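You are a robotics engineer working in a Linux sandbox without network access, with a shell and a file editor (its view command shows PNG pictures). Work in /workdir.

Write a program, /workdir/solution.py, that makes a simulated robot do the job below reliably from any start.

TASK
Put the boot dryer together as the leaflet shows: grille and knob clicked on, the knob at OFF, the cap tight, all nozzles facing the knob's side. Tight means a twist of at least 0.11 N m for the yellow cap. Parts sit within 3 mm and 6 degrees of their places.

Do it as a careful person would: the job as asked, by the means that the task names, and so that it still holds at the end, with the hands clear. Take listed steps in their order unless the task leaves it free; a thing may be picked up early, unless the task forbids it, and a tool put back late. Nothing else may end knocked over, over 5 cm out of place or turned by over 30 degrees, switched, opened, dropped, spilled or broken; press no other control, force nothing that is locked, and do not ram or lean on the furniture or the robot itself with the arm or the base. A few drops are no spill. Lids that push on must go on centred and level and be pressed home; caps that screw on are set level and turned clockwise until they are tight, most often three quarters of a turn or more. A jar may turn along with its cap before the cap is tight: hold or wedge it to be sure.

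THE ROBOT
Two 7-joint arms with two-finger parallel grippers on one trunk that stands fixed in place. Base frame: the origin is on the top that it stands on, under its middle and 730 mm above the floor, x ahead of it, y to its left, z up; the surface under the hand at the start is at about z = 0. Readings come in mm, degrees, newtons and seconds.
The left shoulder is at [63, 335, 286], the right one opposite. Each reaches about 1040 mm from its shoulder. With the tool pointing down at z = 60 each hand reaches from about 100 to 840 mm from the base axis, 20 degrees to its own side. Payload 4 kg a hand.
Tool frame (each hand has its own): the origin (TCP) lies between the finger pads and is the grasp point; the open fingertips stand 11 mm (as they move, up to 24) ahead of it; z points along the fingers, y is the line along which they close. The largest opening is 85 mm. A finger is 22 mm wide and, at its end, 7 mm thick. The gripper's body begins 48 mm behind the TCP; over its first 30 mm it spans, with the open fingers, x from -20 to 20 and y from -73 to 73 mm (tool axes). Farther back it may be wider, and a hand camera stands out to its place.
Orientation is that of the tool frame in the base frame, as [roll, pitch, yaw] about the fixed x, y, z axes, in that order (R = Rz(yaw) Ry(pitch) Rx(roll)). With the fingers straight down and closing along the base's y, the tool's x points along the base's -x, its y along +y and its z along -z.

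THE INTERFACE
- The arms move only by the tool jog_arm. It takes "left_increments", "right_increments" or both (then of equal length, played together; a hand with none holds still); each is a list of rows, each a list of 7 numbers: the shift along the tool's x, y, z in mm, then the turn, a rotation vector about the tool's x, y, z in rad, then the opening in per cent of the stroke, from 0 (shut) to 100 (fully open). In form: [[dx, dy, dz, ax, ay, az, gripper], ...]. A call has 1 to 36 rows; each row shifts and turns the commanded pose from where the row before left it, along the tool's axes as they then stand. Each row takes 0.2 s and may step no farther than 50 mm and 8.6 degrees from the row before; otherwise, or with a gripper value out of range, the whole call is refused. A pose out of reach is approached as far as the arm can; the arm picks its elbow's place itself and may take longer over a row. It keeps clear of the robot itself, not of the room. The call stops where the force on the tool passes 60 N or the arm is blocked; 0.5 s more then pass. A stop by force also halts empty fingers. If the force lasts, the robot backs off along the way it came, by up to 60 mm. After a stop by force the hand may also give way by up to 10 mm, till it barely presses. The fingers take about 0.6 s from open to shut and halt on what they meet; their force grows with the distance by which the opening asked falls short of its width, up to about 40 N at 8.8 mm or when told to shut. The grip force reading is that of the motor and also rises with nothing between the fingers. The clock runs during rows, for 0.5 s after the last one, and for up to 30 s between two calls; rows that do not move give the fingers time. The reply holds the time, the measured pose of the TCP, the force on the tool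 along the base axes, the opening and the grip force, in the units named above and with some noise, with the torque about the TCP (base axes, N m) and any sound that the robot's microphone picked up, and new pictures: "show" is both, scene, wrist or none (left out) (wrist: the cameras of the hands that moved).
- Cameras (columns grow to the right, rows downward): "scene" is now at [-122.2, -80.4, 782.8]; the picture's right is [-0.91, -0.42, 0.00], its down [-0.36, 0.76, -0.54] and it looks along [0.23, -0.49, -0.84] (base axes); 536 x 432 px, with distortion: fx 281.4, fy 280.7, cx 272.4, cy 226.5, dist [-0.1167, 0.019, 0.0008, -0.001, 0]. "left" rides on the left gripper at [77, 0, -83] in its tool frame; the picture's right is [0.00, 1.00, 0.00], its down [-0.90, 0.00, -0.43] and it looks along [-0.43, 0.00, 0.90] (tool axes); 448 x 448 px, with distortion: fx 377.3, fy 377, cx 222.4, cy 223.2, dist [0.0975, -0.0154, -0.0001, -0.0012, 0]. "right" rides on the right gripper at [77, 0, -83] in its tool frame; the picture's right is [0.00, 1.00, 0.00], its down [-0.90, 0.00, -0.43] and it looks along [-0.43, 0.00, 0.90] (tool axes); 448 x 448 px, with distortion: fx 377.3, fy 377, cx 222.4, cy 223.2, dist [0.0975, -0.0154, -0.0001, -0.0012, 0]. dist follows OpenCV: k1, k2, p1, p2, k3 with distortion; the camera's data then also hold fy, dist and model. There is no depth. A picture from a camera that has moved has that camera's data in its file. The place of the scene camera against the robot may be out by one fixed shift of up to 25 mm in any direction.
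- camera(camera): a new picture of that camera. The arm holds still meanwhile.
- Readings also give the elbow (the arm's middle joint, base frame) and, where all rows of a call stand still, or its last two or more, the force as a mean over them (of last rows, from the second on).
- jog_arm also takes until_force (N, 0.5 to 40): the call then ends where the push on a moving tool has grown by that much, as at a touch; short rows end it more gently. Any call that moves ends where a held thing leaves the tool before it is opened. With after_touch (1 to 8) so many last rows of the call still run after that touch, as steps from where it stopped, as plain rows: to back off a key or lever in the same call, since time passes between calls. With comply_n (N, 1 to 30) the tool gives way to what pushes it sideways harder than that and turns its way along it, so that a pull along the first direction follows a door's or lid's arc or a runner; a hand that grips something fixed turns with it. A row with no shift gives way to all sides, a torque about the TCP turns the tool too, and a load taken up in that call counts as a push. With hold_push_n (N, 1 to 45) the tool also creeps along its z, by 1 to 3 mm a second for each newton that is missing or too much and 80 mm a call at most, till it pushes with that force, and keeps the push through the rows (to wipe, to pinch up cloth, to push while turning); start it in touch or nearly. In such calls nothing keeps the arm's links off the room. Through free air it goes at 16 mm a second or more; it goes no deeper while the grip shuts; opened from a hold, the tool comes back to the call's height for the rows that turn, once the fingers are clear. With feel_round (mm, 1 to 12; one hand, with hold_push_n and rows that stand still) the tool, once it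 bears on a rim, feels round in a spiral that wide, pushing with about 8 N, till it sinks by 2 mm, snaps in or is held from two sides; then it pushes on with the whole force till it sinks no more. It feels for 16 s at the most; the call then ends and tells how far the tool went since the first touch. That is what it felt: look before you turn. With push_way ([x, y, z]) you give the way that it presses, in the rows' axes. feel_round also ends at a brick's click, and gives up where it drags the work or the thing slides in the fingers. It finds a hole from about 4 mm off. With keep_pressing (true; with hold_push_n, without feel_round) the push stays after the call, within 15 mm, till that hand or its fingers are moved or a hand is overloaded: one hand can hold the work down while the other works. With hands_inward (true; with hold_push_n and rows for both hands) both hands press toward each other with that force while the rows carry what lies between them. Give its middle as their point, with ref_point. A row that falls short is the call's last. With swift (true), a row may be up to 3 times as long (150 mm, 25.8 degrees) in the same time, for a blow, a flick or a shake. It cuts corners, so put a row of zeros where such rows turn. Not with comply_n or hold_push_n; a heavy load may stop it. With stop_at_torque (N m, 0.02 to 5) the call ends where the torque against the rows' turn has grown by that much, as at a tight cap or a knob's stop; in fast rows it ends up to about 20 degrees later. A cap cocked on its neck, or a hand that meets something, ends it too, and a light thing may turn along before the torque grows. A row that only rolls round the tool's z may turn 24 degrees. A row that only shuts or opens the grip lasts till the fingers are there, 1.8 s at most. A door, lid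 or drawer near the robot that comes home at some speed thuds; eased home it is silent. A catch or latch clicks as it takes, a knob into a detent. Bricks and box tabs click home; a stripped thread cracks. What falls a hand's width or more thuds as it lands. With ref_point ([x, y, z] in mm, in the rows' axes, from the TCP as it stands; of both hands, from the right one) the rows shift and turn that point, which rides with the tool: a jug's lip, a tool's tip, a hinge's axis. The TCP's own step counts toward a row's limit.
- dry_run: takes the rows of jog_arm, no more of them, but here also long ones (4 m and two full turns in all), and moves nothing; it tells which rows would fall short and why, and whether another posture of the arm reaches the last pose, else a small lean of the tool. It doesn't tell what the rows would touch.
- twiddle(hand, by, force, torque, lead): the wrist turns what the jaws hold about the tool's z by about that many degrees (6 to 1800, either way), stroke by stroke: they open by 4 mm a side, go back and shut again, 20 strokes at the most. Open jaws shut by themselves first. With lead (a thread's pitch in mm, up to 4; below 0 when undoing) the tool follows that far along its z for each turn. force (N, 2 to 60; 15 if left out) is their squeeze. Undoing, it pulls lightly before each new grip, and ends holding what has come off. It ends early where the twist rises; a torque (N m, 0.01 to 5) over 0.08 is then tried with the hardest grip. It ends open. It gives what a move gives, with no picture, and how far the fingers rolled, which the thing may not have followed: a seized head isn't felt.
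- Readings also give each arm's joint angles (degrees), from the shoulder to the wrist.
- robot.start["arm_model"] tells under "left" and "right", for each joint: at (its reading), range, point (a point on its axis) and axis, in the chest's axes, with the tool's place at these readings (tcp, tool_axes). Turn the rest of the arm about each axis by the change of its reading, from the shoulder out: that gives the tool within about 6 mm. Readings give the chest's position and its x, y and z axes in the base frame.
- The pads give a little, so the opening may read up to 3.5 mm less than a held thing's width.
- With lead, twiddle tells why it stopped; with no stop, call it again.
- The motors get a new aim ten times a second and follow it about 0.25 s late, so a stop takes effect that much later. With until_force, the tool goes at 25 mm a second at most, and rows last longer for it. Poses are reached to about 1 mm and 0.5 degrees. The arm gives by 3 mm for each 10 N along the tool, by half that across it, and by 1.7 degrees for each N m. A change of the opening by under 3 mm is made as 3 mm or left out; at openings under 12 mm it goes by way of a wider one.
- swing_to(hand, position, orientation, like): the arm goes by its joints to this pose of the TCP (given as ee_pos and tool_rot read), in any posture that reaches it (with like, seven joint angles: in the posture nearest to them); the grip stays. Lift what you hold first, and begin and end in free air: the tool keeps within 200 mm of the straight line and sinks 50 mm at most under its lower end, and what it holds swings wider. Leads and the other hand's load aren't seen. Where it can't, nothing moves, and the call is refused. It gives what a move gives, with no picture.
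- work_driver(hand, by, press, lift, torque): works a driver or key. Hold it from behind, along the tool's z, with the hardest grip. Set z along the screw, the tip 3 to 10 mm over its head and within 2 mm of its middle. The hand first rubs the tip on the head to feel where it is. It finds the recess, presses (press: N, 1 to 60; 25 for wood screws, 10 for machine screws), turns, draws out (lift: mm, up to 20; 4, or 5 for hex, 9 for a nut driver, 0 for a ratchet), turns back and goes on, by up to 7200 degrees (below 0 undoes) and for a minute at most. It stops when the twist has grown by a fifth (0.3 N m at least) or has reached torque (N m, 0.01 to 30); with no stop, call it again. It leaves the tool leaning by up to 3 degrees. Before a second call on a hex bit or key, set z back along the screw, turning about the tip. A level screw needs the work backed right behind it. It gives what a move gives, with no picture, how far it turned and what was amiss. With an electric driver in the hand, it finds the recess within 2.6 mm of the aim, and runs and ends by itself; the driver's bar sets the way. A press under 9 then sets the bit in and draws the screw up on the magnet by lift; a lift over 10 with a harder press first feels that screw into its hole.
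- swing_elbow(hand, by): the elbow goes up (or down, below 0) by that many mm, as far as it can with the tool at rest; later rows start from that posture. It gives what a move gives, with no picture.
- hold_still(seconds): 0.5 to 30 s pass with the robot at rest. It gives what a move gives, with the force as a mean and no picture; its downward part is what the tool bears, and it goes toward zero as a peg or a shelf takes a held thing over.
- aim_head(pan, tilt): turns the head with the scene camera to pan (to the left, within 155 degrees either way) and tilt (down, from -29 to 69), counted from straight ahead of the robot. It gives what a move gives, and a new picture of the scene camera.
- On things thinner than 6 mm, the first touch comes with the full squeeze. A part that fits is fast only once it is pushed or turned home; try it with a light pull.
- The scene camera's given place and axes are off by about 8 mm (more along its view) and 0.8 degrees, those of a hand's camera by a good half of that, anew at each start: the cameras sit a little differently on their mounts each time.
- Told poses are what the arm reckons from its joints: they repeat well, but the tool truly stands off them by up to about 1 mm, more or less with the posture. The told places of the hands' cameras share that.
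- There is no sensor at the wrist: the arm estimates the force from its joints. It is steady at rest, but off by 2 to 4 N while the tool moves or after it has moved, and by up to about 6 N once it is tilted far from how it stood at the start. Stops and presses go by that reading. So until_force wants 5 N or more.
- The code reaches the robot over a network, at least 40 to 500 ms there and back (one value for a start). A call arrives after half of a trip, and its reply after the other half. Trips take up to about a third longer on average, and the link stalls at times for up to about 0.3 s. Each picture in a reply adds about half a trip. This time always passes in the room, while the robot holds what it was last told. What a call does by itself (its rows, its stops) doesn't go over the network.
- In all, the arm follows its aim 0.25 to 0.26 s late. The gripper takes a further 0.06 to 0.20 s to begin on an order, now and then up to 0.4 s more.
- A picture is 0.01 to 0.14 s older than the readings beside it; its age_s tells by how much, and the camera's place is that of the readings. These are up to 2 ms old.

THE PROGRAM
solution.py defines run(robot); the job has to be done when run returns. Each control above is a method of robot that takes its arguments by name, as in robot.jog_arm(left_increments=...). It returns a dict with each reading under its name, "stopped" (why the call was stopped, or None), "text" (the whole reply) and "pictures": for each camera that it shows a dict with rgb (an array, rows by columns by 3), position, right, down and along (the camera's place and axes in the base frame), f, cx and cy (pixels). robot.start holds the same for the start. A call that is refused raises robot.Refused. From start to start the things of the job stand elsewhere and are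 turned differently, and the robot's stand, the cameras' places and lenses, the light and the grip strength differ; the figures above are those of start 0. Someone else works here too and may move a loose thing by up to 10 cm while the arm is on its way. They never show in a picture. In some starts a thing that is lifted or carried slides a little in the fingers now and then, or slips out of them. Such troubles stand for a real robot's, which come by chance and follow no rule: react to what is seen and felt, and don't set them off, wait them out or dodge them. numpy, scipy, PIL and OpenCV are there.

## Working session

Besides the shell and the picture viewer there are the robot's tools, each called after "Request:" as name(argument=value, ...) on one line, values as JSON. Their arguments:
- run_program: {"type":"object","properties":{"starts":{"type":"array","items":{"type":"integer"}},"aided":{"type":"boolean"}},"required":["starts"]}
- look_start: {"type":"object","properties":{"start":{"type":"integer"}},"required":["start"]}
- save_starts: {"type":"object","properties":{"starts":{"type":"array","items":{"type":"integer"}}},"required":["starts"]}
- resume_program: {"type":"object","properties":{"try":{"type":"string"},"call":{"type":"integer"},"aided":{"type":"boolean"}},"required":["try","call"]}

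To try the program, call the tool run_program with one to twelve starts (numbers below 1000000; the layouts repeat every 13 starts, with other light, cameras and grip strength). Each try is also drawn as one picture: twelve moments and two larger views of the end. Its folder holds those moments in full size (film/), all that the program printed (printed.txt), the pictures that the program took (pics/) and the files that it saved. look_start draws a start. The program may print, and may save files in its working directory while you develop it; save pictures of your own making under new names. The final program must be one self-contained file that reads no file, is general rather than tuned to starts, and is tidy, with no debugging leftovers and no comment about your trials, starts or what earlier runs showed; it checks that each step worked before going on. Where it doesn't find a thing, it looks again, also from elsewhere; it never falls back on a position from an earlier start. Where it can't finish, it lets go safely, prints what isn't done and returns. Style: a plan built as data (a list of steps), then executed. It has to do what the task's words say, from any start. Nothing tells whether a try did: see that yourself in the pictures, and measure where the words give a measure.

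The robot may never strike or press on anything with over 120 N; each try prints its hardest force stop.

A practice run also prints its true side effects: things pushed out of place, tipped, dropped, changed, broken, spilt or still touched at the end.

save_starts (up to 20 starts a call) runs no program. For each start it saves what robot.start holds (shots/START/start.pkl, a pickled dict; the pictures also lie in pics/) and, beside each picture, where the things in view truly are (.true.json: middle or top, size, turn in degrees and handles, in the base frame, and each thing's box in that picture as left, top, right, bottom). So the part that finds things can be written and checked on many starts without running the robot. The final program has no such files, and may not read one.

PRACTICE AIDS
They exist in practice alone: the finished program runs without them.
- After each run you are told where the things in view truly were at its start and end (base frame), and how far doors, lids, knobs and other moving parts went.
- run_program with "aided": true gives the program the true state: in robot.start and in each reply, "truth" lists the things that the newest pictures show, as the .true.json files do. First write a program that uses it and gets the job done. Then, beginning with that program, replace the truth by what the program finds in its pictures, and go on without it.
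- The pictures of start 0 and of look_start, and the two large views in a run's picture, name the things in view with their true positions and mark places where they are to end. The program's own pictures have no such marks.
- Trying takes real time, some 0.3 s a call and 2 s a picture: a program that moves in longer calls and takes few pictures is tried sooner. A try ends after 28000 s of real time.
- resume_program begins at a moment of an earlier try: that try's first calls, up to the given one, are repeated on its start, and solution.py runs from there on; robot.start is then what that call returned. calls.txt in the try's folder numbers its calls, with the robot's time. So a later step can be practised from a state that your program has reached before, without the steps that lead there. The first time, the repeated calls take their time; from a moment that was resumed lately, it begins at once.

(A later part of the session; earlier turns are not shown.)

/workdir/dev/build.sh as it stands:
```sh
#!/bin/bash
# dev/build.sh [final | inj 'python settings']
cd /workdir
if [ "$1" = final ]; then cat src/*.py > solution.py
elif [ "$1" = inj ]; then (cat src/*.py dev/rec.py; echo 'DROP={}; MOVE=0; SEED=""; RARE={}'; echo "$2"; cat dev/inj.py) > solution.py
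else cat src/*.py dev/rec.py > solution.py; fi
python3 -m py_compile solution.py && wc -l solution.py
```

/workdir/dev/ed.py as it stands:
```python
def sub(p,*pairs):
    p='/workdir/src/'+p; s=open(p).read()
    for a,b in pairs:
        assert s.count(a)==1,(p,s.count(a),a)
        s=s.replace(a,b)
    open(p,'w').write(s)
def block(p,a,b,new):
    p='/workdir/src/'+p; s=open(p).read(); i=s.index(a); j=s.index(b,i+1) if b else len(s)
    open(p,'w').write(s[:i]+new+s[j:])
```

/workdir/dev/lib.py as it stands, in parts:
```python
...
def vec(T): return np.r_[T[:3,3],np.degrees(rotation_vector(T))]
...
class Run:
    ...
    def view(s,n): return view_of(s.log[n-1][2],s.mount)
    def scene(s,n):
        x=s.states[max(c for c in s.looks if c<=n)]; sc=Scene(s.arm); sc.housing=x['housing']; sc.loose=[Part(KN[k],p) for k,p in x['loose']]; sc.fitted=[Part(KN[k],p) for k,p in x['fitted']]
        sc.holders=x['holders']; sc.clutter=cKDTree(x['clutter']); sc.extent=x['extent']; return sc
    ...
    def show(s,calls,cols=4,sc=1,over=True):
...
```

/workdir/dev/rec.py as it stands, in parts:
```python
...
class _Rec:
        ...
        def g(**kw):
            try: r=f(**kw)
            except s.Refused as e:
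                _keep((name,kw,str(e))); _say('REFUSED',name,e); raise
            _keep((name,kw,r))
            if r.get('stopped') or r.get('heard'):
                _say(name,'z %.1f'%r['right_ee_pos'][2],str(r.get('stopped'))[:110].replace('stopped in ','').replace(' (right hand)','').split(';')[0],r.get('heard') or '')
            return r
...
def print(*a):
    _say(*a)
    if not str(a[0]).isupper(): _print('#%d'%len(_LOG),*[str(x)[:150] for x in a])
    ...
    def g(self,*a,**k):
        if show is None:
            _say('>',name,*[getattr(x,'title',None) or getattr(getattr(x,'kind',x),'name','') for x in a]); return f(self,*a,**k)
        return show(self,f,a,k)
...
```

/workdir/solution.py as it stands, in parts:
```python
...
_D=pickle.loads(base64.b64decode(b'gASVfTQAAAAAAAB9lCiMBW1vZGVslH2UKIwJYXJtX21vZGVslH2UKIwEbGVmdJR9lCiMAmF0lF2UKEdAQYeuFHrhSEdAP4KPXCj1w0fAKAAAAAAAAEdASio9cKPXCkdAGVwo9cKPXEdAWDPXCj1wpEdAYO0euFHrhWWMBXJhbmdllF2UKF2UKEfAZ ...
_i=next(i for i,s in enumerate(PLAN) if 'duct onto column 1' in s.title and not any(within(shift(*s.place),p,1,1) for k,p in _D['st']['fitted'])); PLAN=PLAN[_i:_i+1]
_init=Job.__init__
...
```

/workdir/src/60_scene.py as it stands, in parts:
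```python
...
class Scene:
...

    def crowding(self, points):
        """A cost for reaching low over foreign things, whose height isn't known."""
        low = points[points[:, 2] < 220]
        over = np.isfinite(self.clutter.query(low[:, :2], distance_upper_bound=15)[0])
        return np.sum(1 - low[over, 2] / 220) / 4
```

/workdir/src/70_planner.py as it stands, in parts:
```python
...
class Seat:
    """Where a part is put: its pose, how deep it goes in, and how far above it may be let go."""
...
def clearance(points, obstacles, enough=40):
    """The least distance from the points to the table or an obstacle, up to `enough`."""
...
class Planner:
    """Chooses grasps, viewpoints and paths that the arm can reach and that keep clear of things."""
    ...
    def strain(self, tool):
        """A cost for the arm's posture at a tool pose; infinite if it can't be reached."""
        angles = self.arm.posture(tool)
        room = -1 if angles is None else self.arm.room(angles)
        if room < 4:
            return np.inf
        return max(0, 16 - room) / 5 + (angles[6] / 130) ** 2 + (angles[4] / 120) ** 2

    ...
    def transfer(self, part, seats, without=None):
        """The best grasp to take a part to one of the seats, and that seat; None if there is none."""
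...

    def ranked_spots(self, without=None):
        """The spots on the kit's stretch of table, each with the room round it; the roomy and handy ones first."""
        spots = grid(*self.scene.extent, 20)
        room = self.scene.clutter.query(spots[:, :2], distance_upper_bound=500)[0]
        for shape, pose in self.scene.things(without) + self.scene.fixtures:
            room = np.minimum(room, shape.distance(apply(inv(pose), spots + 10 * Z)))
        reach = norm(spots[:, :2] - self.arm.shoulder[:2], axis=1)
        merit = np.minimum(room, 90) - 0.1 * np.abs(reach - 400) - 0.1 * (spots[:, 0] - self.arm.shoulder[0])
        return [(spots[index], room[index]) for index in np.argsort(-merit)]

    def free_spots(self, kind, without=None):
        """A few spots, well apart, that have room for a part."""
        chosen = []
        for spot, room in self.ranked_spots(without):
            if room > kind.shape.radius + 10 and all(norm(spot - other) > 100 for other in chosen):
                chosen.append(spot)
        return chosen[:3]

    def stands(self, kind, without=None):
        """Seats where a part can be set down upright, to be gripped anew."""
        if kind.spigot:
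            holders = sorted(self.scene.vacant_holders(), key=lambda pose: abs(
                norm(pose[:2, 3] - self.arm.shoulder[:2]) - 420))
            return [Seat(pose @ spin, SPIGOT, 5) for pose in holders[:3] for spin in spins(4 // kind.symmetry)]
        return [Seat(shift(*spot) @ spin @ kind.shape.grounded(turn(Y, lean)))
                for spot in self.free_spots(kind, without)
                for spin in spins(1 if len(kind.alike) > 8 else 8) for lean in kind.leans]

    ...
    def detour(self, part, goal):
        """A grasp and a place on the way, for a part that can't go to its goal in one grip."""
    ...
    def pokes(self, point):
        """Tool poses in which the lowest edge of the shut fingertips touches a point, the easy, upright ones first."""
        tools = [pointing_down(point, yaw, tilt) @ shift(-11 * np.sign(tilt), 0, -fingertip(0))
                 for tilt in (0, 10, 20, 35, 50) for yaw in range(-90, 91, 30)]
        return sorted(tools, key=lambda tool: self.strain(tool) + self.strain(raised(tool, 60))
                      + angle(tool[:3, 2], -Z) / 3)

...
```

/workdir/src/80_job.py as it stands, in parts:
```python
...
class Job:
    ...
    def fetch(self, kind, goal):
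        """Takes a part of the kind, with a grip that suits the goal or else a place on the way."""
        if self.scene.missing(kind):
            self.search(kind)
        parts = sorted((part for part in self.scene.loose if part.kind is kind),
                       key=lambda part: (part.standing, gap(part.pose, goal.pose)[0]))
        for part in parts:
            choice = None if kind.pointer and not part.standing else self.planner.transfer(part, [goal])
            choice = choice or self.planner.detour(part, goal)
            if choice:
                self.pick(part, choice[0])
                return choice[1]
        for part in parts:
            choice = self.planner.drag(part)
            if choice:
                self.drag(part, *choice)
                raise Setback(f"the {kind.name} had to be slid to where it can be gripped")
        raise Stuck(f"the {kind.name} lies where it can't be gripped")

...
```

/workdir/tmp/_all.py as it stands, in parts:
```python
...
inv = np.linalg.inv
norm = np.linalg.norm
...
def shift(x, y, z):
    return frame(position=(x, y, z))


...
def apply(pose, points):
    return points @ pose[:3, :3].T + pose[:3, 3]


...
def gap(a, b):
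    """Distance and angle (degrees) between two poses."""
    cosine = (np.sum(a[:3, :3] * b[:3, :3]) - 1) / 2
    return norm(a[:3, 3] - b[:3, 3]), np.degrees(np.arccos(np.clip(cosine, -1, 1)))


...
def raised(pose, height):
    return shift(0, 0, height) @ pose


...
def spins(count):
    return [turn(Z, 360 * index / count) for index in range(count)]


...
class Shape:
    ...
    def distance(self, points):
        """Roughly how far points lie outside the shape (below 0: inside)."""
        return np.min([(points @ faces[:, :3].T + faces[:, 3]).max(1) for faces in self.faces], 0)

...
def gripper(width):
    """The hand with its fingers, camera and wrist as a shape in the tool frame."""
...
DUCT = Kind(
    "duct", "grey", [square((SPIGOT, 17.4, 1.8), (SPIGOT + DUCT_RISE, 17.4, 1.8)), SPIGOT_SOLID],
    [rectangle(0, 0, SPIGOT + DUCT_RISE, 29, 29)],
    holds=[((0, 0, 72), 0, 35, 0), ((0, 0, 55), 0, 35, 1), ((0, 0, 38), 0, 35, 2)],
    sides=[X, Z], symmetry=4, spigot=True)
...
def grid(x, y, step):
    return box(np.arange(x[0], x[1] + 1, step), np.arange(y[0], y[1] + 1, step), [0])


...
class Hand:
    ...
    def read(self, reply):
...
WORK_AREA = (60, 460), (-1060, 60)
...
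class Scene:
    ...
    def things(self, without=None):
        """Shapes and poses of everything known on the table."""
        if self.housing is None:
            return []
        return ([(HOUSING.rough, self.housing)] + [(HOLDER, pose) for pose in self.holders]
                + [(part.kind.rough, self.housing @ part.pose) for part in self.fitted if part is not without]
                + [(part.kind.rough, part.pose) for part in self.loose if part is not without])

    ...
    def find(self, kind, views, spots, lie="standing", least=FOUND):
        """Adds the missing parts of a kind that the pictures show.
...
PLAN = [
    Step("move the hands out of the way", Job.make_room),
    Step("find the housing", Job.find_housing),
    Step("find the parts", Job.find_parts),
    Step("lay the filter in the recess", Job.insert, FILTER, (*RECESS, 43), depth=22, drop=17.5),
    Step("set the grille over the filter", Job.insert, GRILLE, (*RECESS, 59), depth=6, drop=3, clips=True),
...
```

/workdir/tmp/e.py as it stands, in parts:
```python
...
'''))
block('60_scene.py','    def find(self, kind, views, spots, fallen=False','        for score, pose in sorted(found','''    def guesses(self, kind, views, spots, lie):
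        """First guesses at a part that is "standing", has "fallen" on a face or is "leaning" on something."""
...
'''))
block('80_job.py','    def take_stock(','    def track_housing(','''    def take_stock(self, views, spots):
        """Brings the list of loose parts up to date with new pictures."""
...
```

```bash
cd /workdir && cat > tmp/t.py <<'E'
exec(open('/workdir/dev/lib.py').read())
import time
R=Run('031_start4')
for n in R.looks[:14]:
    st=R.states[n]; print(n,[(k,np.round(p[:3,3]),np.round(p[:3,2],2)) for k,p in st['loose'] if k=='duct'])
n=R.looks[4]
sc=R.scene(n); print('housing',vec(sc.housing)); print('holders',[np.round(h[:3,3]) for h in sc.holders]); print(sc.extent)
print([(p.kind.name,np.round(p.centre)) for p in sc.loose])
R.show(R.looks[:8],4)
E
python3 tmp/t.py; cat src/20_kit.py
```

```text
3 []
5 []
7 []
15 []
17 []
19 []
27 []
29 []
31 []
41 []
43 []
45 []
53 []
55 []
housing [ 211.25 -581.25   -0.14    0.      0.      9.94]
holders [array([ 206., -356.,    6.]), array([ 193., -221.,    7.]), array([ 187., -154.,    6.]), array([ 199., -288.,    5.]), array([ 270., -960.,    6.]), array([ 226., -823.,    7.]), array([ 194., -984.,    7.]), array([ 172., -916.,    6.]), array([ 150., -847.,    6.]), array([ 248., -891.,    6.])]
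((np.float64(150.27941513518095), np.float64(388.72076367477564)), (np.float64(-984.3261201426799), np.float64(-153.7694885140652)))
[('boot nozzle', array([ 228., -354.,   56.])), ('boot nozzle', array([ 215., -219.,   57.]))]

# ---------------------------------------------------------------- the gripper

CAMERA_PLACE, CAMERA_AXIS = np.array([77, 0, -83.0]), np.array([-0.431, 0, 0.902])


def fingertip(width):
    """How far the fingertips stand ahead of the TCP at an opening."""
    return 57 * np.sqrt(1 - ((width / 2 - 5) / 57) ** 2) - 32.8


@functools.lru_cache(maxsize=None)
def gripper(width):
    """The hand with its fingers, camera and wrist as a shape in the tool frame."""
    inner, tip = width / 2, fingertip(width)
    finger = [box((-11, 11), (inner, inner + 6), (tip - 38, tip)),
              box((-11, 11), (inner + 1, inner + 12), (tip - 40, tip - 12)),
              np.array([(x, y, z) for x in (-19, 19) for y, z in (
                  (inner + 1, tip - 41), (inner + 15, tip - 37), (inner + 31, tip - 50),
                  (min(inner + 42, 73), -75), (10, -75))])]
    return Shape(finger + [corners * (1, -1, 1) for corners in finger]
                 + [box((-20, 20), (-36, 36), (-85, -50)), round_post((-85, 38), (-140, 47), (-340, 47)),
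                    box((35, 102), (-16, 16), (-125, -84)), box((30, 85), (-48, 48), (-185, -135))], spacing=7)


# ---------------------------------------------------------------- the kit
# A part's frame has its origin in the middle of its foot, z up and x toward the knob's side.

DECK = 64
SPIGOT = 20
DUCT_RISE = 70
IN_HOLDER = 6
ROUND = 24
SOCKETS = [(-45, y) for y in (-125, -45, 45, 125)]
RECESS, NECK, SHAFT = (38, -90), (38, 15), (38, 105)
SPIGOT_SOLID = square((0, 11.8, 0), (4.3, 14.25, 0), (SPIGOT + 3, 14.25, 0))


@dataclass(eq=False)
class Kind:
    """A sort of thing.

    holds: (point, heading of the fingers' plane, width, cost) for each place to grip it.
    sides: directions that may point down when it has fallen over.
    leans: angles about y at which it can be let go and still come down on its foot.
    symmetry: how many turns about z look alike; `reversible` if it has no top and bottom.
    spigot: it stands in a holder at first. pointer: its mark tells its heading.
    core: points inside it at which its colour is checked.
    """
    name: str
    colour: str
    solids: list
    marks: list = field(default_factory=list)
    holds: list = field(default_factory=list)
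    sides: list = field(default_factory=list)
    leans: tuple = (0,)
    symmetry: int = 1
    reversible: bool = False
    spigot: bool = False
    pointer: bool = False
    core: np.ndarray = None

    def __post_init__(self):
        self.shape = Shape(self.solids, self.marks, 5)
        self.rough = Shape(self.solids, self.marks, max(14, self.shape.radius / 6))
        self.height = self.shape.corners[:, 2].max()
        self.flip = shift(0, 0, self.height) @ turn(Y, 180)
        self.alike = spins(1 if self.pointer else self.symmetry)
        if self.reversible:
            self.alike += [spin @ self.flip for spin in self.alike]
        if self.spigot:
            self.holds += [((0, 0, 9), heading, 28.5, 5) for heading in (0, 90)[:2 if self.symmetry == 1 else 1]]
        if self.core is None:
            core = self.shape.centre + 0.6 * (self.rough.skin - self.shape.centre)
            core = core[self.shape.distance(core) < -1]
            self.core = core[np.linspace(0, len(core) - 1, 8).astype(int)]
        self.upright = shift(0, 0, IN_HOLDER * self.spigot)
        self.fallen = [self.shape.resting(side) for side in self.sides]
        leaning = [self.shape.grounded(turn(Y, tilt) @ turn(Z, roll)) for tilt in range(18, 180, 24)
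                   for roll in np.arange(0, 360 / self.symmetry, 24 / np.sin(np.radians(tilt)))]
        self.rests = {"standing": [self.upright], "fallen": [np.eye(4)] + self.fallen, "leaning": leaning}

    def grasps(self):
        """The ways to grip it: from all round each hold, with a deep or a shallow bite."""
        headings = np.arange(0, 360, 15) if self.pointer else (0,) if self.symmetry > 1 else (0, 180)
        return [Grasp(self, pointing_down(point, heading + more, tilt) @ shift(0, 0, bite - fingertip(width)),
                      width, cost + (10 - bite) / 4)
                for point, heading, width, cost in self.holds for more in headings
                for tilt in range(-180, 180, 10) for bite in (10, 5, 0)]


@dataclass(eq=False)
class Grasp:
    """The tool's pose in a part's frame, and the opening when it holds the part."""
    kind: Kind
    pose: np.ndarray
    width: float
    cost: float = 0

    @property
    def opening(self):
        return min(85, round(self.width + 14))

    def passes(self):
        """Whether the open hand can get there without touching the part."""
        skin = gripper(self.opening).skin
        return all(self.kind.rough.distance(apply(backed(self.pose, way), skin)).min() > 2 for way in range(0, 50, 3))


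HOUSING = Kind(
    "housing", "dark",
    [np.vstack([ring(15, z, (x, y), 16) for x in (-70, 70) for y in (-145, 145) for z in (0, DECK)]),
     round_post((DECK - 2, 15.2), (75.5, 15.2), centre=NECK)],
    [rectangle(x, y, DECK, 29.3, 29.3) for x, y in SOCKETS]
    + [rectangle(*RECESS, DECK, 51, 73.2), ring(11.6, 75.5, NECK, 16)],
    core=np.vstack([box((0, 68), (-145, -25, 60, 145), [DECK - 4]), box([-68], (-85, 85), [DECK - 4])]))
FILTER = Kind(
    "filter", "white", [box((-23.3, 23.3), (-34.3, 34.3), (0, 15))],
    holds=[((0, 0, 17), 90, 47, 0), ((0, 0, 17), 0, 69, 2)], sides=[X, Y], symmetry=2, reversible=True)
GRILLE = Kind(
    "grille", "blue",
    [slab([(-29.1, 6), (29.1, 6), (29.1, 9), (-29.1, 9)], 40.1, 0.7), box((-24.5, 24.5), (-35.5, 35.5), (0, 7)),
     slab([(-6, 6.2), (6, 6.2), (6, 23), (-6, 23)], 20, 1.6)],
    [rectangle(x, 7.55 * row, 9, 14, 3.6) for x in (-16.1, 16.1) for row in (-4, 4)],
    holds=[((0, 0, 21), 90, 12, 0), ((0, 25, 8), 90, 58, 4), ((0, -25, 8), 90, 58, 4),
           *(((x, 0, 7), 0, 80, 5) for x in (-12, 0, 12))],
    sides=[Z, (0.55, 0, 0.83)], leans=(0, 40, 55), symmetry=2)
CAPSULE = Kind(
    "capsule", "green", [round_post((0, 9), (2, 11), (40, 11), (42, 9))],
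    holds=[((0, 0, 38), 0, 22, 0), ((0, 0, 30), 0, 22, 0.5)], sides=[X], symmetry=ROUND, reversible=True)
CAP = Kind(
    "cap", "yellow", [round_post((0, 19.3), (25, 19.3))], [ring(16.3, 0)],
    holds=[((0, 0, 16), 0, 38.5, 0), ((0, 0, 8), 0, 38.5, 3)], sides=[X, Z], symmetry=ROUND)
KNOB = Kind(
    "knob", "white", [round_post((0, 16.7), (17.5, 16.7))], [ring(3, 0, sides=12)],
    holds=[((0, 0, 14), 0, 33.5, 0), ((0, 0, 4), 0, 33.5, 3)], sides=[X, Z], symmetry=ROUND, pointer=True)
DUCT = Kind(
    "duct", "grey", [square((SPIGOT, 17.4, 1.8), (SPIGOT + DUCT_RISE, 17.4, 1.8)), SPIGOT_SOLID],
    [rectangle(0, 0, SPIGOT + DUCT_RISE, 29, 29)],
    holds=[((0, 0, 72), 0, 35, 0), ((0, 0, 55), 0, 35, 1), ((0, 0, 38), 0, 35, 2)],
    sides=[X, Z], symmetry=4, spigot=True)
SHOE = Kind(
    "shoe nozzle", "blue",
    [slab([(-17, 20.7), (17, 20.7), (17, 101), (12.5, 105.5), (4.5, 103.5), (-17, 50.5)], 16.7, 2.2), SPIGOT_SOLID],
    holds=[((5, 0, 74), 0, 33.6, 0), ((0, 0, 55), 0, 33.6, 1), ((0, 0, 40), 90, 33.6, 2)],
    sides=[Y, -Y, X, -X, (-0.93, 0, 0.38)], spigot=True)
BOOT = Kind(
    "boot nozzle", "orange",
    [slab([(-17, 21.3), (17, 21.3), (17, 66), (-17, 66)], 16.7, 2.2),
     slab([(-17, 57), (17, 57), (59.7, 81), (61.5, 93), (54, 100.5), (-8, 86.5), (-17, 71)], 16.7, 2.2),
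     SPIGOT_SOLID],
    holds=[((9, 0, 72), 0, 33.6, 0), ((0, 0, 55), 0, 33.6, 1), ((0, 0, 39), 90, 33.6, 2), ((0, 0, 32), 90, 33.6, 3)],
    sides=[Y, -Y, -X, (0.86, 0, -0.51), (-0.22, 0, 0.98)], spigot=True)
HOLDER = Shape([box((-40, 40), (-38, 38), (-IN_HOLDER, SPIGOT))], spacing=14)
STOCK = {BOOT: 2, GRILLE: 1, SHOE: 2, CAPSULE: 1, CAP: 1, DUCT: 6, KNOB: 1, FILTER: 1}
```

View /workdir/tmp/m.png

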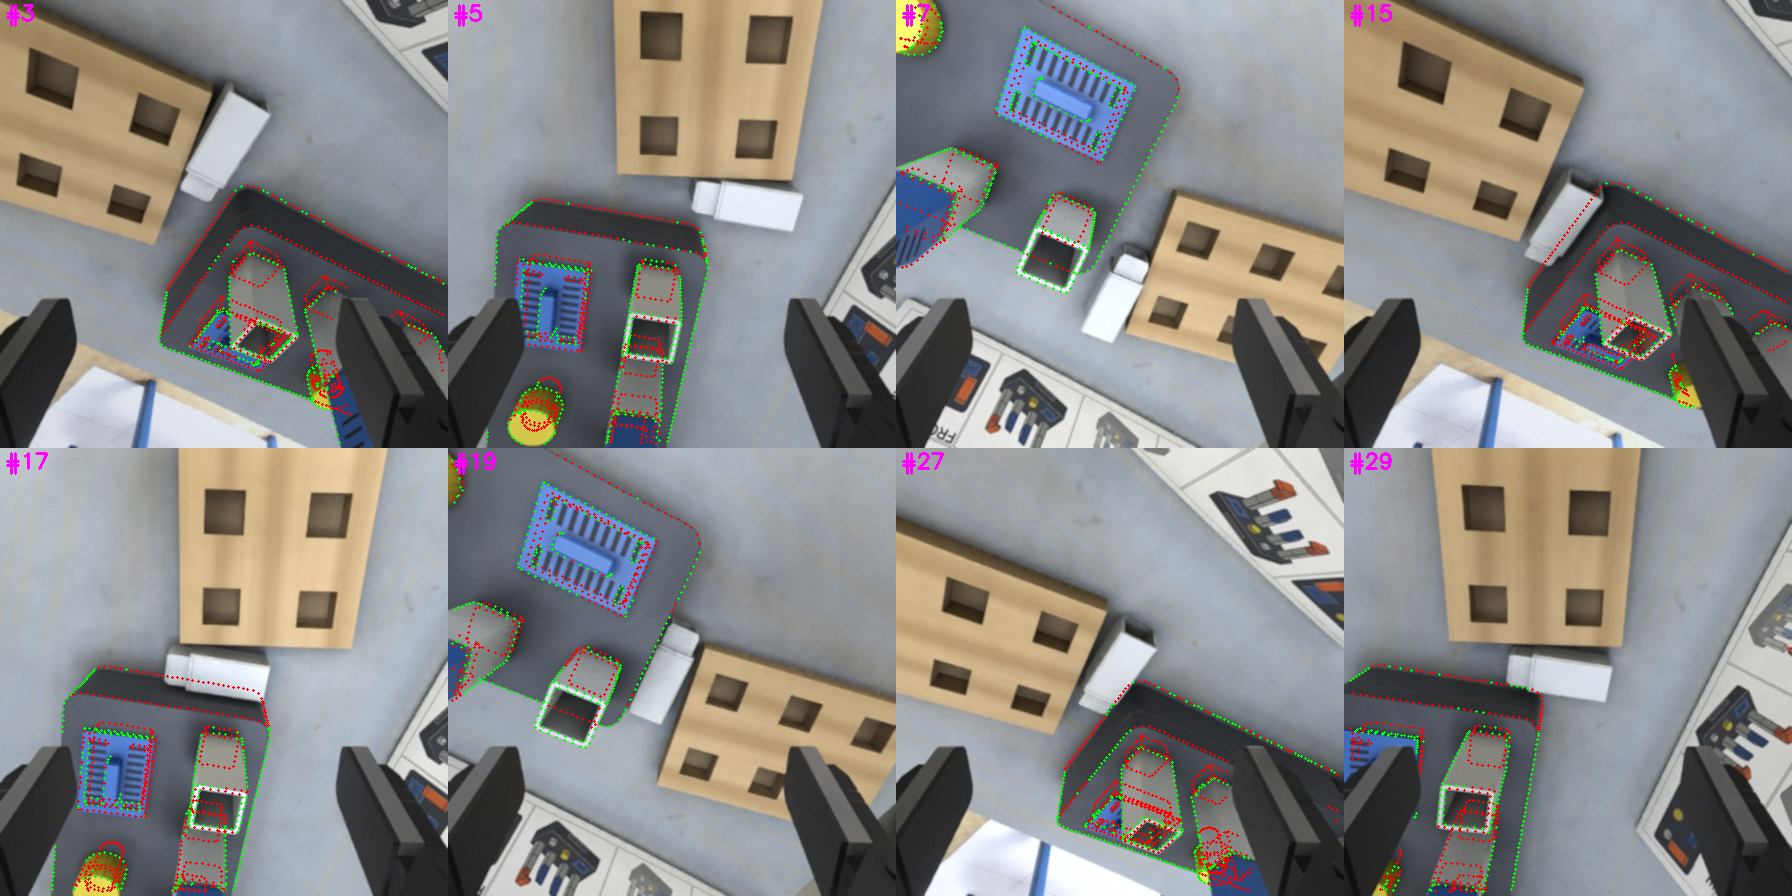

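```bash
cd /workdir && cp -r src tmp/src_031 && cat > tmp/t2.py <<'E'
exec(open('/workdir/dev/ed.py').read())
block('70_planner.py','    def drag(self, part):','    def viewpoints','''    def plan_grip(self, part, goal):
        """A grasp that takes a part to its goal, or else to a place on the way, and that seat; or None."""
        direct = None if part.kind.pointer and not part.standing else self.transfer(part, [goal])
        return direct or self.detour(part, goal)

    def drag(self, part):
        """A tool pose on a part's top, and a clear way along which it can slide to a freer spot; or None."""
        shape, obstacles = part.kind.rough, self.scene.things(part) + self.scene.fixtures
        core, body = apply(part.pose, part.kind.core), apply(part.pose, shape.skin)
        column = core[norm(core - core.mean(0), axis=1).argmin()] + np.arange(100)[:, None] * Z
        tools = self.pokes(column[np.argmax(shape.distance(apply(inv(part.pose), column)) > 0)])
        room = clearance(body, obstacles)
        for spot, _ in self.ranked_spots(part):
            way = (spot - part.centre) * (1, 1, 0)
            moves = [shift(*way * share) for share in np.linspace(1, 0, 16)]
            if (40 < norm(way) < 260 and clearance(body + way, obstacles, 200) > max(room, 0) + 15
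                    and all(clearance(apply(move, body), obstacles) > min(room, 0) - 3 for move in moves)):
                for tool in tools:
                    if all(self.strain(pose) < np.inf and clearance(apply(pose, gripper(0).skin), obstacles) > 2
                           for pose in [raised(tool, 40)] + [move @ tool for move in moves]):
                        return tool, way
        return None

''')
E
python3 tmp/t2.py; cat > tmp/t.py <<'E'
exec(open('/workdir/dev/lib.py').read())
import time
R=Run('031_start4')
print([c for c,x in R.states.items() if any(k=='duct' for k,p in x['loose'])])
for looks in ([3,5,7],[15,17,19],[27,29,31]):
    sc=R.scene(looks[0]); pl=Planner(R.arm,sc); V=[R.view(n) for n in looks]
    sc.emptied=[h for h in sc.holders if all(gap(h,p.pose)[0]>25 for p in sc.loose)]
    spots=grid(*WORK_AREA,5); spots=spots[norm(spots[:,:2]-[195,-751],axis=1)<190]
    sc.find(DUCT,V,spots,'fallen'); part=[p for p in sc.loose if p.kind is DUCT][0]
    step=[s for s in PLAN if s.kind is DUCT and s.title.endswith('column 1')][1]
    goal=Seat(sc.housing@shift(*step.place),step.depth,step.drop,True)
    t=time.process_time(); c=pl.drag(part); print(np.round(part.centre),c and (vec(c[0]),c[1]),time.process_time()-t)
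    if c:
        part.pose=shift(*c[1])@part.pose; t=time.process_time(); g=pl.plan_grip(part,goal); print('  then',g and vec(g[0].pose),g and g[1] is goal,time.process_time()-t)
E
python3 tmp/t.py
```

```text
[]
[ 137. -795.   18.] None 0.12749947100000014
[ 210. -764.   18.] None 0.14470828400000002
[ 151. -784.   18.] None 0.138422147
```

```bash
cd /workdir && cat > tmp/t.py <<'E'
exec(open('/workdir/dev/lib.py').read())
import time
R=Run('031_start4')
looks=[3,5,7]
sc=R.scene(looks[0]); pl=Planner(R.arm,sc); V=[R.view(n) for n in looks]
sc.emptied=[h for h in sc.holders if all(gap(h,p.pose)[0]>25 for p in sc.loose)]
spots=grid(*WORK_AREA,5); spots=spots[norm(spots[:,:2]-[195,-751],axis=1)<190]
sc.find(DUCT,V,spots,'fallen'); part=[p for p in sc.loose if p.kind is DUCT][0]
step=[s for s in PLAN if s.kind is DUCT and s.title.endswith('column 1')][1]
goal=Seat(sc.housing@shift(*step.place),step.depth,step.drop,True)
P=part.pose; obst=sc.things(part)+sc.fixtures
print(vec(P))
for dx in (-45,-30,-15,0):
    line=''
    for dy in (0,10,20,30,45):
        part.pose=shift(dx,dy,0)@P; t=time.process_time(); g=pl.plan_grip(part,goal)
        line+=' | %d,%d room %.0f %s %.1fs'%(dx,dy,clearance(apply(part.pose,DUCT.rough.skin),[(s,p) for s,p in obst])if 0 else min(s.distance(apply(inv(p),apply(part.pose,DUCT.rough.skin))).min() for s,p in obst),'ok' if g else '--',time.process_time()-t)
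    print(line,flush=True)
E
python3 tmp/t.py
```

```text
[ 181.17 -787.01   18.21  122.15   11.13 -121.36]
 | -45,0 room -13 ok 3.7s | -45,10 room -13 ok 4.3s | -45,20 room -13 ok 4.6s | -45,30 room -13 ok 2.0s | -45,45 room -13 ok 1.5s
 | -30,0 room -3 ok 3.3s | -30,10 room -3 ok 3.3s | -30,20 room -3 ok 3.8s | -30,30 room -3 ok 3.9s | -30,45 room -3 ok 1.2s
 | -15,0 room -0 -- 1.8s | -15,10 room 5 ok 5.9s | -15,20 room 4 ok 3.4s | -15,30 room -5 ok 3.6s | -15,45 room -13 ok 1.1s
 | 0,0 room -3 -- 1.4s | 0,10 room 5 -- 1.4s | 0,20 room 3 ok 2.5s | 0,30 room -6 ok 0.2s | 0,45 room -21 ok 0.2s
```

```bash
cd /workdir && cat > tmp/t2.py <<'E'
exec(open('/workdir/dev/ed.py').read())
block('70_planner.py','    def drag(self, part):','    def viewpoints','''    def drag(self, part, goal):
        """A tool pose on a part's top, and a clear way along which it can slide to be gripped; or None."""
        shape, start, obstacles = part.kind.rough, part.pose, self.scene.things(part) + self.scene.fixtures
        core, body = apply(start, part.kind.core), apply(start, shape.skin)
        column = core[norm(core - core.mean(0), axis=1).argmin()] + np.arange(100)[:, None] * Z
        tools = self.pokes(column[np.argmax(shape.distance(apply(inv(start), column)) > 0)])
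        options, slim = [], min(0, clearance(body, obstacles)) - 3
        for length, spin in itertools.product((20, 40, 70, 100, 140), spins(36)):
            way = length * spin[:3, 0]
            moves = [shift(*way * share) for share in np.linspace(0, 1, 12)]
            if self.scene.on_mat(part.centre + way) and all(
                    clearance(apply(move, body), obstacles) > slim for move in moves):
                options.append((min(other.distance(apply(inv(pose), body + way)).min() for other, pose in obstacles),
                                way, moves))
        for _, way, moves in sorted(options, key=lambda option: -option[0])[:10]:
            fit_tools = (tool for tool in tools if all(
                self.strain(pose) < np.inf and clearance(apply(pose, gripper(0).skin), obstacles) > 2
                for pose in [raised(tool, 40)] + [move @ tool for move in moves]))
            tool = next(fit_tools, None)
            part.pose = shift(*way) @ start
            worthwhile = tool is not None and self.plan_grip(part, goal)
            part.pose = start
            if worthwhile:
                return tool, way
        return None

''')
block('70_planner.py','    def ranked_spots(self','    def stands','''    def free_spots(self, kind, without=None):
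        """A few spots on the kit's stretch of table that have room for a part; the roomy and handy ones first."""
        spots = grid(*self.scene.extent, 20)
        room = self.scene.clutter.query(spots[:, :2], distance_upper_bound=500)[0]
        for shape, pose in self.scene.things(without) + self.scene.fixtures:
            room = np.minimum(room, shape.distance(apply(inv(pose), spots + 10 * Z)))
        reach = norm(spots[:, :2] - self.arm.shoulder[:2], axis=1)
        merit = np.minimum(room, 90) - 0.1 * np.abs(reach - 400) - 0.1 * (spots[:, 0] - self.arm.shoulder[0])
        chosen = []
        for index in np.argsort(-merit):
            if room[index] > kind.shape.radius + 10 and all(norm(spots[index] - other) > 100 for other in chosen):
                chosen.append(spots[index])
        return chosen[:3]

''')
sub('60_scene.py',('''    def crowding(self, points):''','''    def on_mat(self, point):
        """Whether a point is by the kit's stretch of table and clear of foreign things."""
        low, high = np.transpose(self.extent)
        return np.all((low - 40 < point[:2]) & (point[:2] < high + 20)) and self.clutter.query(point[:2])[0] > 60

    def crowding(self, points):'''))
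sub('80_job.py',('''            choice = None if kind.pointer and not part.standing else self.planner.transfer(part, [goal])
            choice = choice or self.planner.detour(part, goal)
''','''            choice = self.planner.plan_grip(part, goal)
'''),('self.planner.drag(part)','self.planner.drag(part, goal)'))
E
python3 tmp/t2.py; sed -i 's/on_mat/open_ground/' src/60_scene.py src/70_planner.py; cat > tmp/t.py <<'E'
exec(open('/workdir/dev/lib.py').read())
import time
R=Run('031_start4')
for looks in ([3,5,7],[15,17,19],[27,29,31]):
    sc=R.scene(looks[0]); pl=Planner(R.arm,sc); V=[R.view(n) for n in looks]
    sc.emptied=[h for h in sc.holders if all(gap(h,p.pose)[0]>25 for p in sc.loose)]
    spots=grid(*WORK_AREA,5); spots=spots[norm(spots[:,:2]-[195,-751],axis=1)<190]
    sc.find(DUCT,V,spots,'fallen'); part=[p for p in sc.loose if p.kind is DUCT][0]
    step=[s for s in PLAN if s.kind is DUCT and s.title.endswith('column 1')][1]
    goal=Seat(sc.housing@shift(*step.place),step.depth,step.drop,True)
    t=time.process_time(); c=pl.drag(part,goal); print(np.round(part.centre),c and (vec(c[0]),c[1]),time.process_time()-t)
E
python3 tmp/t.py
```

```text
[ 137. -795.   18.] (array([ 121.49, -802.81,   59.25,  127.28, -127.28,   -0.  ]), array([-12.86,  15.32,   0.  ])) 6.455967586
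[ 210. -764.   18.] (array([ 194.88, -772.31,   59.06,  155.88,  -90.  ,   -0.  ]), array([-68.94, -12.16,   0.  ])) 2.6491815510000016
[ 151. -784.   18.] (array([ 135.54, -791.79,   58.93,  127.28, -127.28,   -0.  ]), array([-19.7 ,   3.47,   0.  ])) 6.530651425999999
```

```bash
cd /workdir && python3 dev/resume.py 029_start4 477 "duct onto column 1" 195 -751 1
```

```text
1980 solution.py
```

Request:
resume_program(try="029_start4", call=477)

```text
start 4: the program ran to its end; ended at 1148 s after 80 calls; force stops 0; side effects: none; picture: runs/032_start4/film.png
truly, at the start (base frame, mm): fan housing middle [212.0, -582.0, 38.0], turned 100.0 degrees; air duct middle [270.0, -961.0, 51.0], turned 108.0 degrees; air duct middle [194.0, -985.0, 51.0], turned 108.0 degrees; air duct middle [248.0, -892.0, 51.0], turned 108.0 degrees; air duct middle [172.0, -916.0, 51.0], turned 108.0 degrees; air duct middle [226.0, -824.0, 51.0], turned 108.0 degrees; air duct middle [150.0, -848.0, 51.0], turned 108.0 degrees; orange boot nozzle middle [230.0, -354.0, 56.0], turned 95.0 degrees; blue shoe nozzle middle [200.0, -288.0, 59.0], turned 95.0 degrees; orange boot nozzle middle [217.0, -218.0, 56.0], turned 95.0 degrees; blue shoe nozzle middle [188.0, -153.0, 59.0], turned 95.0 degrees; green scent capsule middle [368.0, -389.0, 21.0], turned 94.0 degrees; blue grille middle [389.0, -795.0, 12.0], turned 65.0 degrees; yellow cap middle [309.0, -267.0, 13.0], turned 60.0 degrees; timer knob middle [295.0, -171.0, 9.0], turned 161.0 degrees; red side board middle [390.0, 70.0, 43.0], turned 90.0 degrees
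truly, at the end (base frame, mm): fan housing middle [212.0, -581.0, 38.0], turned 100.0 degrees; air duct middle [147.0, -466.0, 160.0], turned 9.0 degrees; air duct middle [189.0, -713.0, 160.0], turned 100.0 degrees; air duct middle [176.0, -633.0, 90.0], turned 100.0 degrees; air duct middle [189.0, -713.0, 90.0], turned 100.0 degrees; air duct middle [147.0, -466.0, 90.0], turned 99.0 degrees; air duct middle [160.0, -545.0, 90.0], turned 100.0 degrees; orange boot nozzle middle [230.0, -354.0, 56.0], turned 95.0 degrees; blue shoe nozzle middle [176.0, -633.0, 168.0], turned 99.0 degrees; orange boot nozzle middle [217.0, -219.0, 56.0], turned 95.0 degrees; blue shoe nozzle middle [160.0, -545.0, 168.0], turned 100.0 degrees; blue grille middle [265.0, -664.0, 71.0], turned 100.0 degrees; yellow cap middle [247.0, -560.0, 78.0], turned 0.0 degrees; timer knob middle [232.0, -471.0, 75.0], turned 100.0 degrees; red side board middle [390.0, 70.0, 43.0], turned 90.0 degrees; duct holder middle [210.0, -904.0, 13.0], turned 108.0 degrees
#12 Trying again to plug a duct onto column 1: the duct had to be slid to where it can be gripped.
#80 The boot dryer is put together.
cpu 42 MB 154
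```

```bash
cd /workdir && python3 dev/resume.py 029_start7 322 "shoe nozzle onto column 2" 216 -210 1
```

```text
1980 solution.py
```

Request:
resume_program(try="029_start7", call=322)

```text
start 7: the program ran to its end; ended at 775 s after 38 calls; force stops 0; side effects: none; picture: runs/033_start7/film.png
truly, at the start (base frame, mm): fan housing middle [233.0, -481.0, 38.0], turned 85.0 degrees; air duct middle [285.0, -844.0, 51.0], turned 102.0 degrees; air duct middle [206.0, -861.0, 51.0], turned 102.0 degrees; air duct middle [270.0, -774.0, 51.0], turned 102.0 degrees; air duct middle [192.0, -790.0, 51.0], turned 102.0 degrees; air duct middle [255.0, -703.0, 51.0], turned 102.0 degrees; air duct middle [177.0, -720.0, 51.0], turned 102.0 degrees; orange boot nozzle middle [199.0, -245.0, 56.0], turned 93.0 degrees; blue shoe nozzle middle [172.0, -178.0, 59.0], turned 93.0 degrees; orange boot nozzle middle [192.0, -109.0, 56.0], turned 93.0 degrees; blue shoe nozzle middle [166.0, -42.0, 59.0], turned 93.0 degrees; white filter middle [406.0, -878.0, 8.0], turned 89.0 degrees; green scent capsule middle [381.0, -350.0, 21.0], turned 106.0 degrees; blue grille middle [375.0, -747.0, 12.0], turned 90.0 degrees; yellow cap middle [336.0, -252.0, 13.0], turned 123.0 degrees; timer knob middle [274.0, -31.0, 9.0], turned 163.0 degrees
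truly, at the end (base frame, mm): fan housing middle [233.0, -481.0, 38.0], turned 85.0 degrees; air duct middle [285.0, -844.0, 51.0], turned 102.0 degrees; air duct middle [206.0, -861.0, 51.0], turned 102.0 degrees; air duct middle [185.0, -522.0, 90.0], turned 85.0 degrees; air duct middle [178.0, -602.0, 90.0], turned 85.0 degrees; air duct middle [199.0, -353.0, 90.0], turned 177.0 degrees; air duct middle [192.0, -433.0, 90.0], turned 176.0 degrees; orange boot nozzle middle [199.0, -245.0, 56.0], turned 93.0 degrees; blue shoe nozzle middle [185.0, -522.0, 168.0], turned 85.0 degrees; orange boot nozzle middle [193.0, -107.0, 56.0], turned 94.0 degrees; blue shoe nozzle middle [166.0, -42.0, 59.0], turned 93.0 degrees; blue grille middle [264.0, -574.0, 71.0], turned 85.0 degrees; yellow cap middle [272.0, -469.0, 78.0], turned 61.0 degrees; timer knob middle [280.0, -380.0, 75.0], turned 86.0 degrees; red side board middle [390.0, 170.0, 43.0], turned 90.0 degrees; red side board middle [336.0, 170.0, 43.0], turned 90.0 degrees
#38 The boot dryer is put together.
cpu 17 MB 176
```

```bash
cd /workdir && python3 dev/resume.py 029_start8 337 "shoe nozzle onto column 2" 257 -188 2
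```

```text
1980 solution.py
```

Request:
resume_program(try="029_start8", call=337)

```text
start 8: the program ran to its end; ended at 955 s after 107 calls; force stops 0; side effects: none; picture: runs/034_start8/film.png
truly, at the start (base frame, mm): fan housing middle [252.0, -486.0, 38.0], turned 92.0 degrees; air duct middle [281.0, -881.0, 51.0], turned 101.0 degrees; air duct middle [202.0, -897.0, 51.0], turned 101.0 degrees; air duct middle [266.0, -811.0, 51.0], turned 101.0 degrees; air duct middle [188.0, -827.0, 51.0], turned 101.0 degrees; air duct middle [252.0, -740.0, 51.0], turned 101.0 degrees; air duct middle [174.0, -756.0, 51.0], turned 101.0 degrees; orange boot nozzle middle [243.0, -204.0, 56.0], turned 102.0 degrees; blue shoe nozzle middle [205.0, -143.0, 59.0], turned 102.0 degrees; orange boot nozzle middle [213.0, -71.0, 56.0], turned 102.0 degrees; blue shoe nozzle middle [176.0, -10.0, 59.0], turned 102.0 degrees; white filter middle [400.0, -874.0, 8.0], turned 93.0 degrees; green scent capsule middle [418.0, -243.0, 21.0], turned 83.0 degrees; blue grille middle [393.0, -713.0, 12.0], turned 88.0 degrees; yellow cap middle [329.0, -144.0, 13.0], turned 77.0 degrees; timer knob middle [361.0, -56.0, 9.0], turned 142.0 degrees
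truly, at the end (base frame, mm): fan housing middle [252.0, -486.0, 38.0], turned 92.0 degrees; air duct middle [202.0, -897.0, 51.0], turned 101.0 degrees; air duct middle [209.0, -532.0, 90.0], turned 92.0 degrees; air duct middle [211.0, -612.0, 90.0], turned 92.0 degrees; air duct middle [202.0, -362.0, 90.0], turned -178.0 degrees; air duct middle [206.0, -442.0, 90.0], turned -178.0 degrees; orange boot nozzle middle [253.0, -206.0, 54.0], turned 101.0 degrees; blue shoe nozzle middle [205.0, -442.0, 168.0], turned 92.0 degrees; orange boot nozzle middle [213.0, -71.0, 56.0], turned 102.0 degrees; blue shoe nozzle middle [208.0, -532.0, 168.0], turned 91.0 degrees; blue grille middle [293.0, -574.0, 71.0], turned 92.0 degrees; yellow cap middle [289.0, -470.0, 78.0], turned 19.0 degrees; timer knob middle [286.0, -380.0, 75.0], turned 92.0 degrees; red side board middle [390.0, 170.0, 43.0], turned 90.0 degrees; red side board middle [336.0, 170.0, 43.0], turned 90.0 degrees; divider middle [282.0, 170.0, 43.0], turned 90.0 degrees
#42 Trying again to plug a shoe nozzle onto column 3: the shoe nozzle had to be slid to where it can be gripped.
#107 The boot dryer is put together.
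cpu 46 MB 158
```

View /workdir/runs/034_start8/film.png

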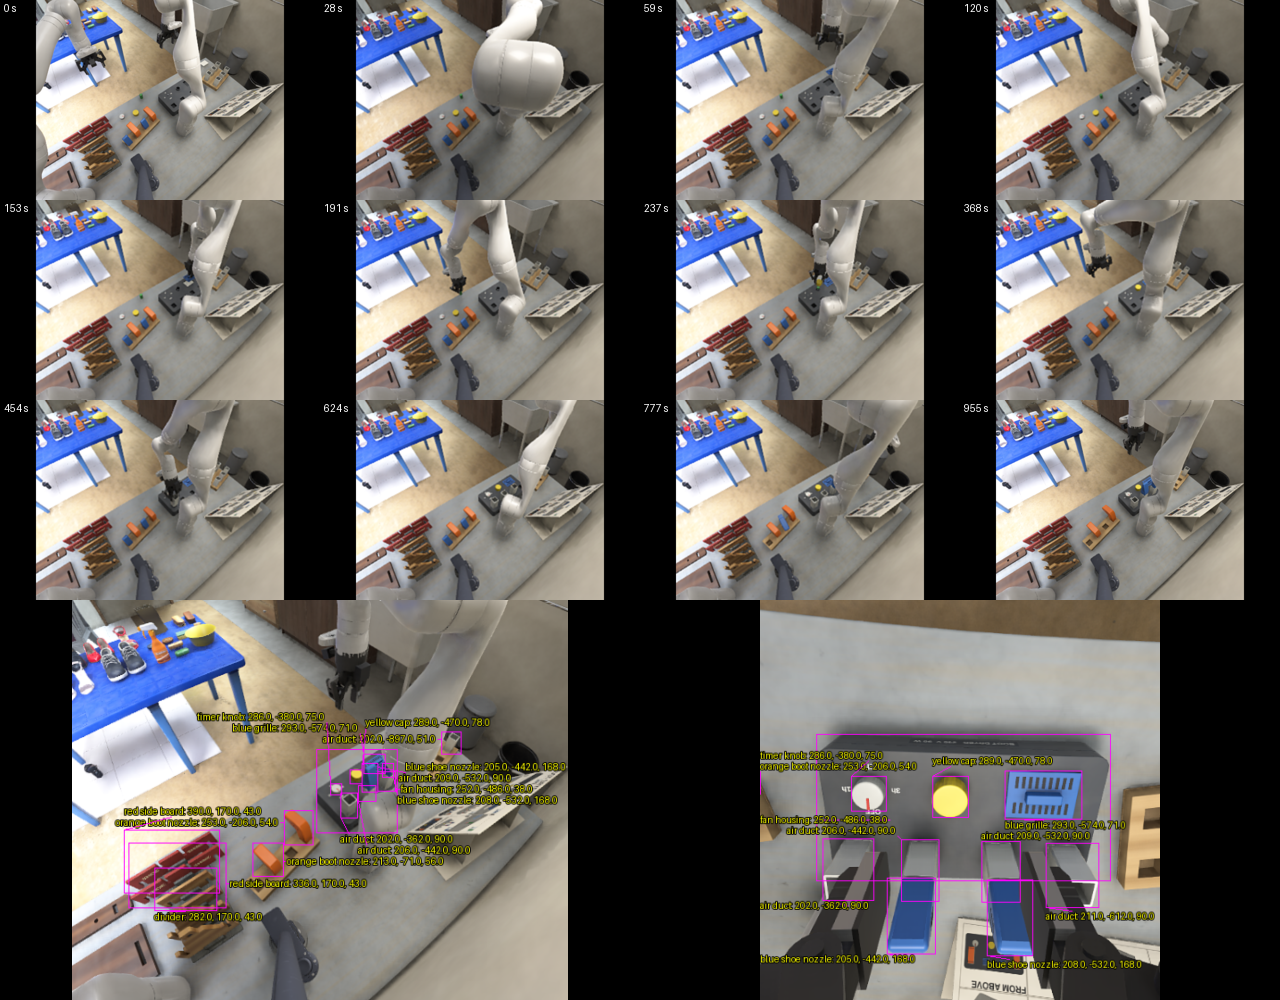

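```bash
cd /workdir && python3 dev/resume.py 029_start8 337 "shoe nozzle onto column 2" 257 -188 6; cat > tmp/t.py <<'E'
exec(open('/workdir/dev/lib.py').read())
R=Run('034_start8')
print(R.looks)
L=[n for n in R.looks if n<70]
R.show(L[:3]+L[-9:],4,over=False)
E
python3 tmp/t.py
```

```text
1980 solution.py
[3, 5, 7, 9, 15, 22, 26, 31, 33, 35, 37, 45, 47, 49, 51, 57, 64, 68, 75, 77, 79, 81, 87, 94, 98, 105]
```

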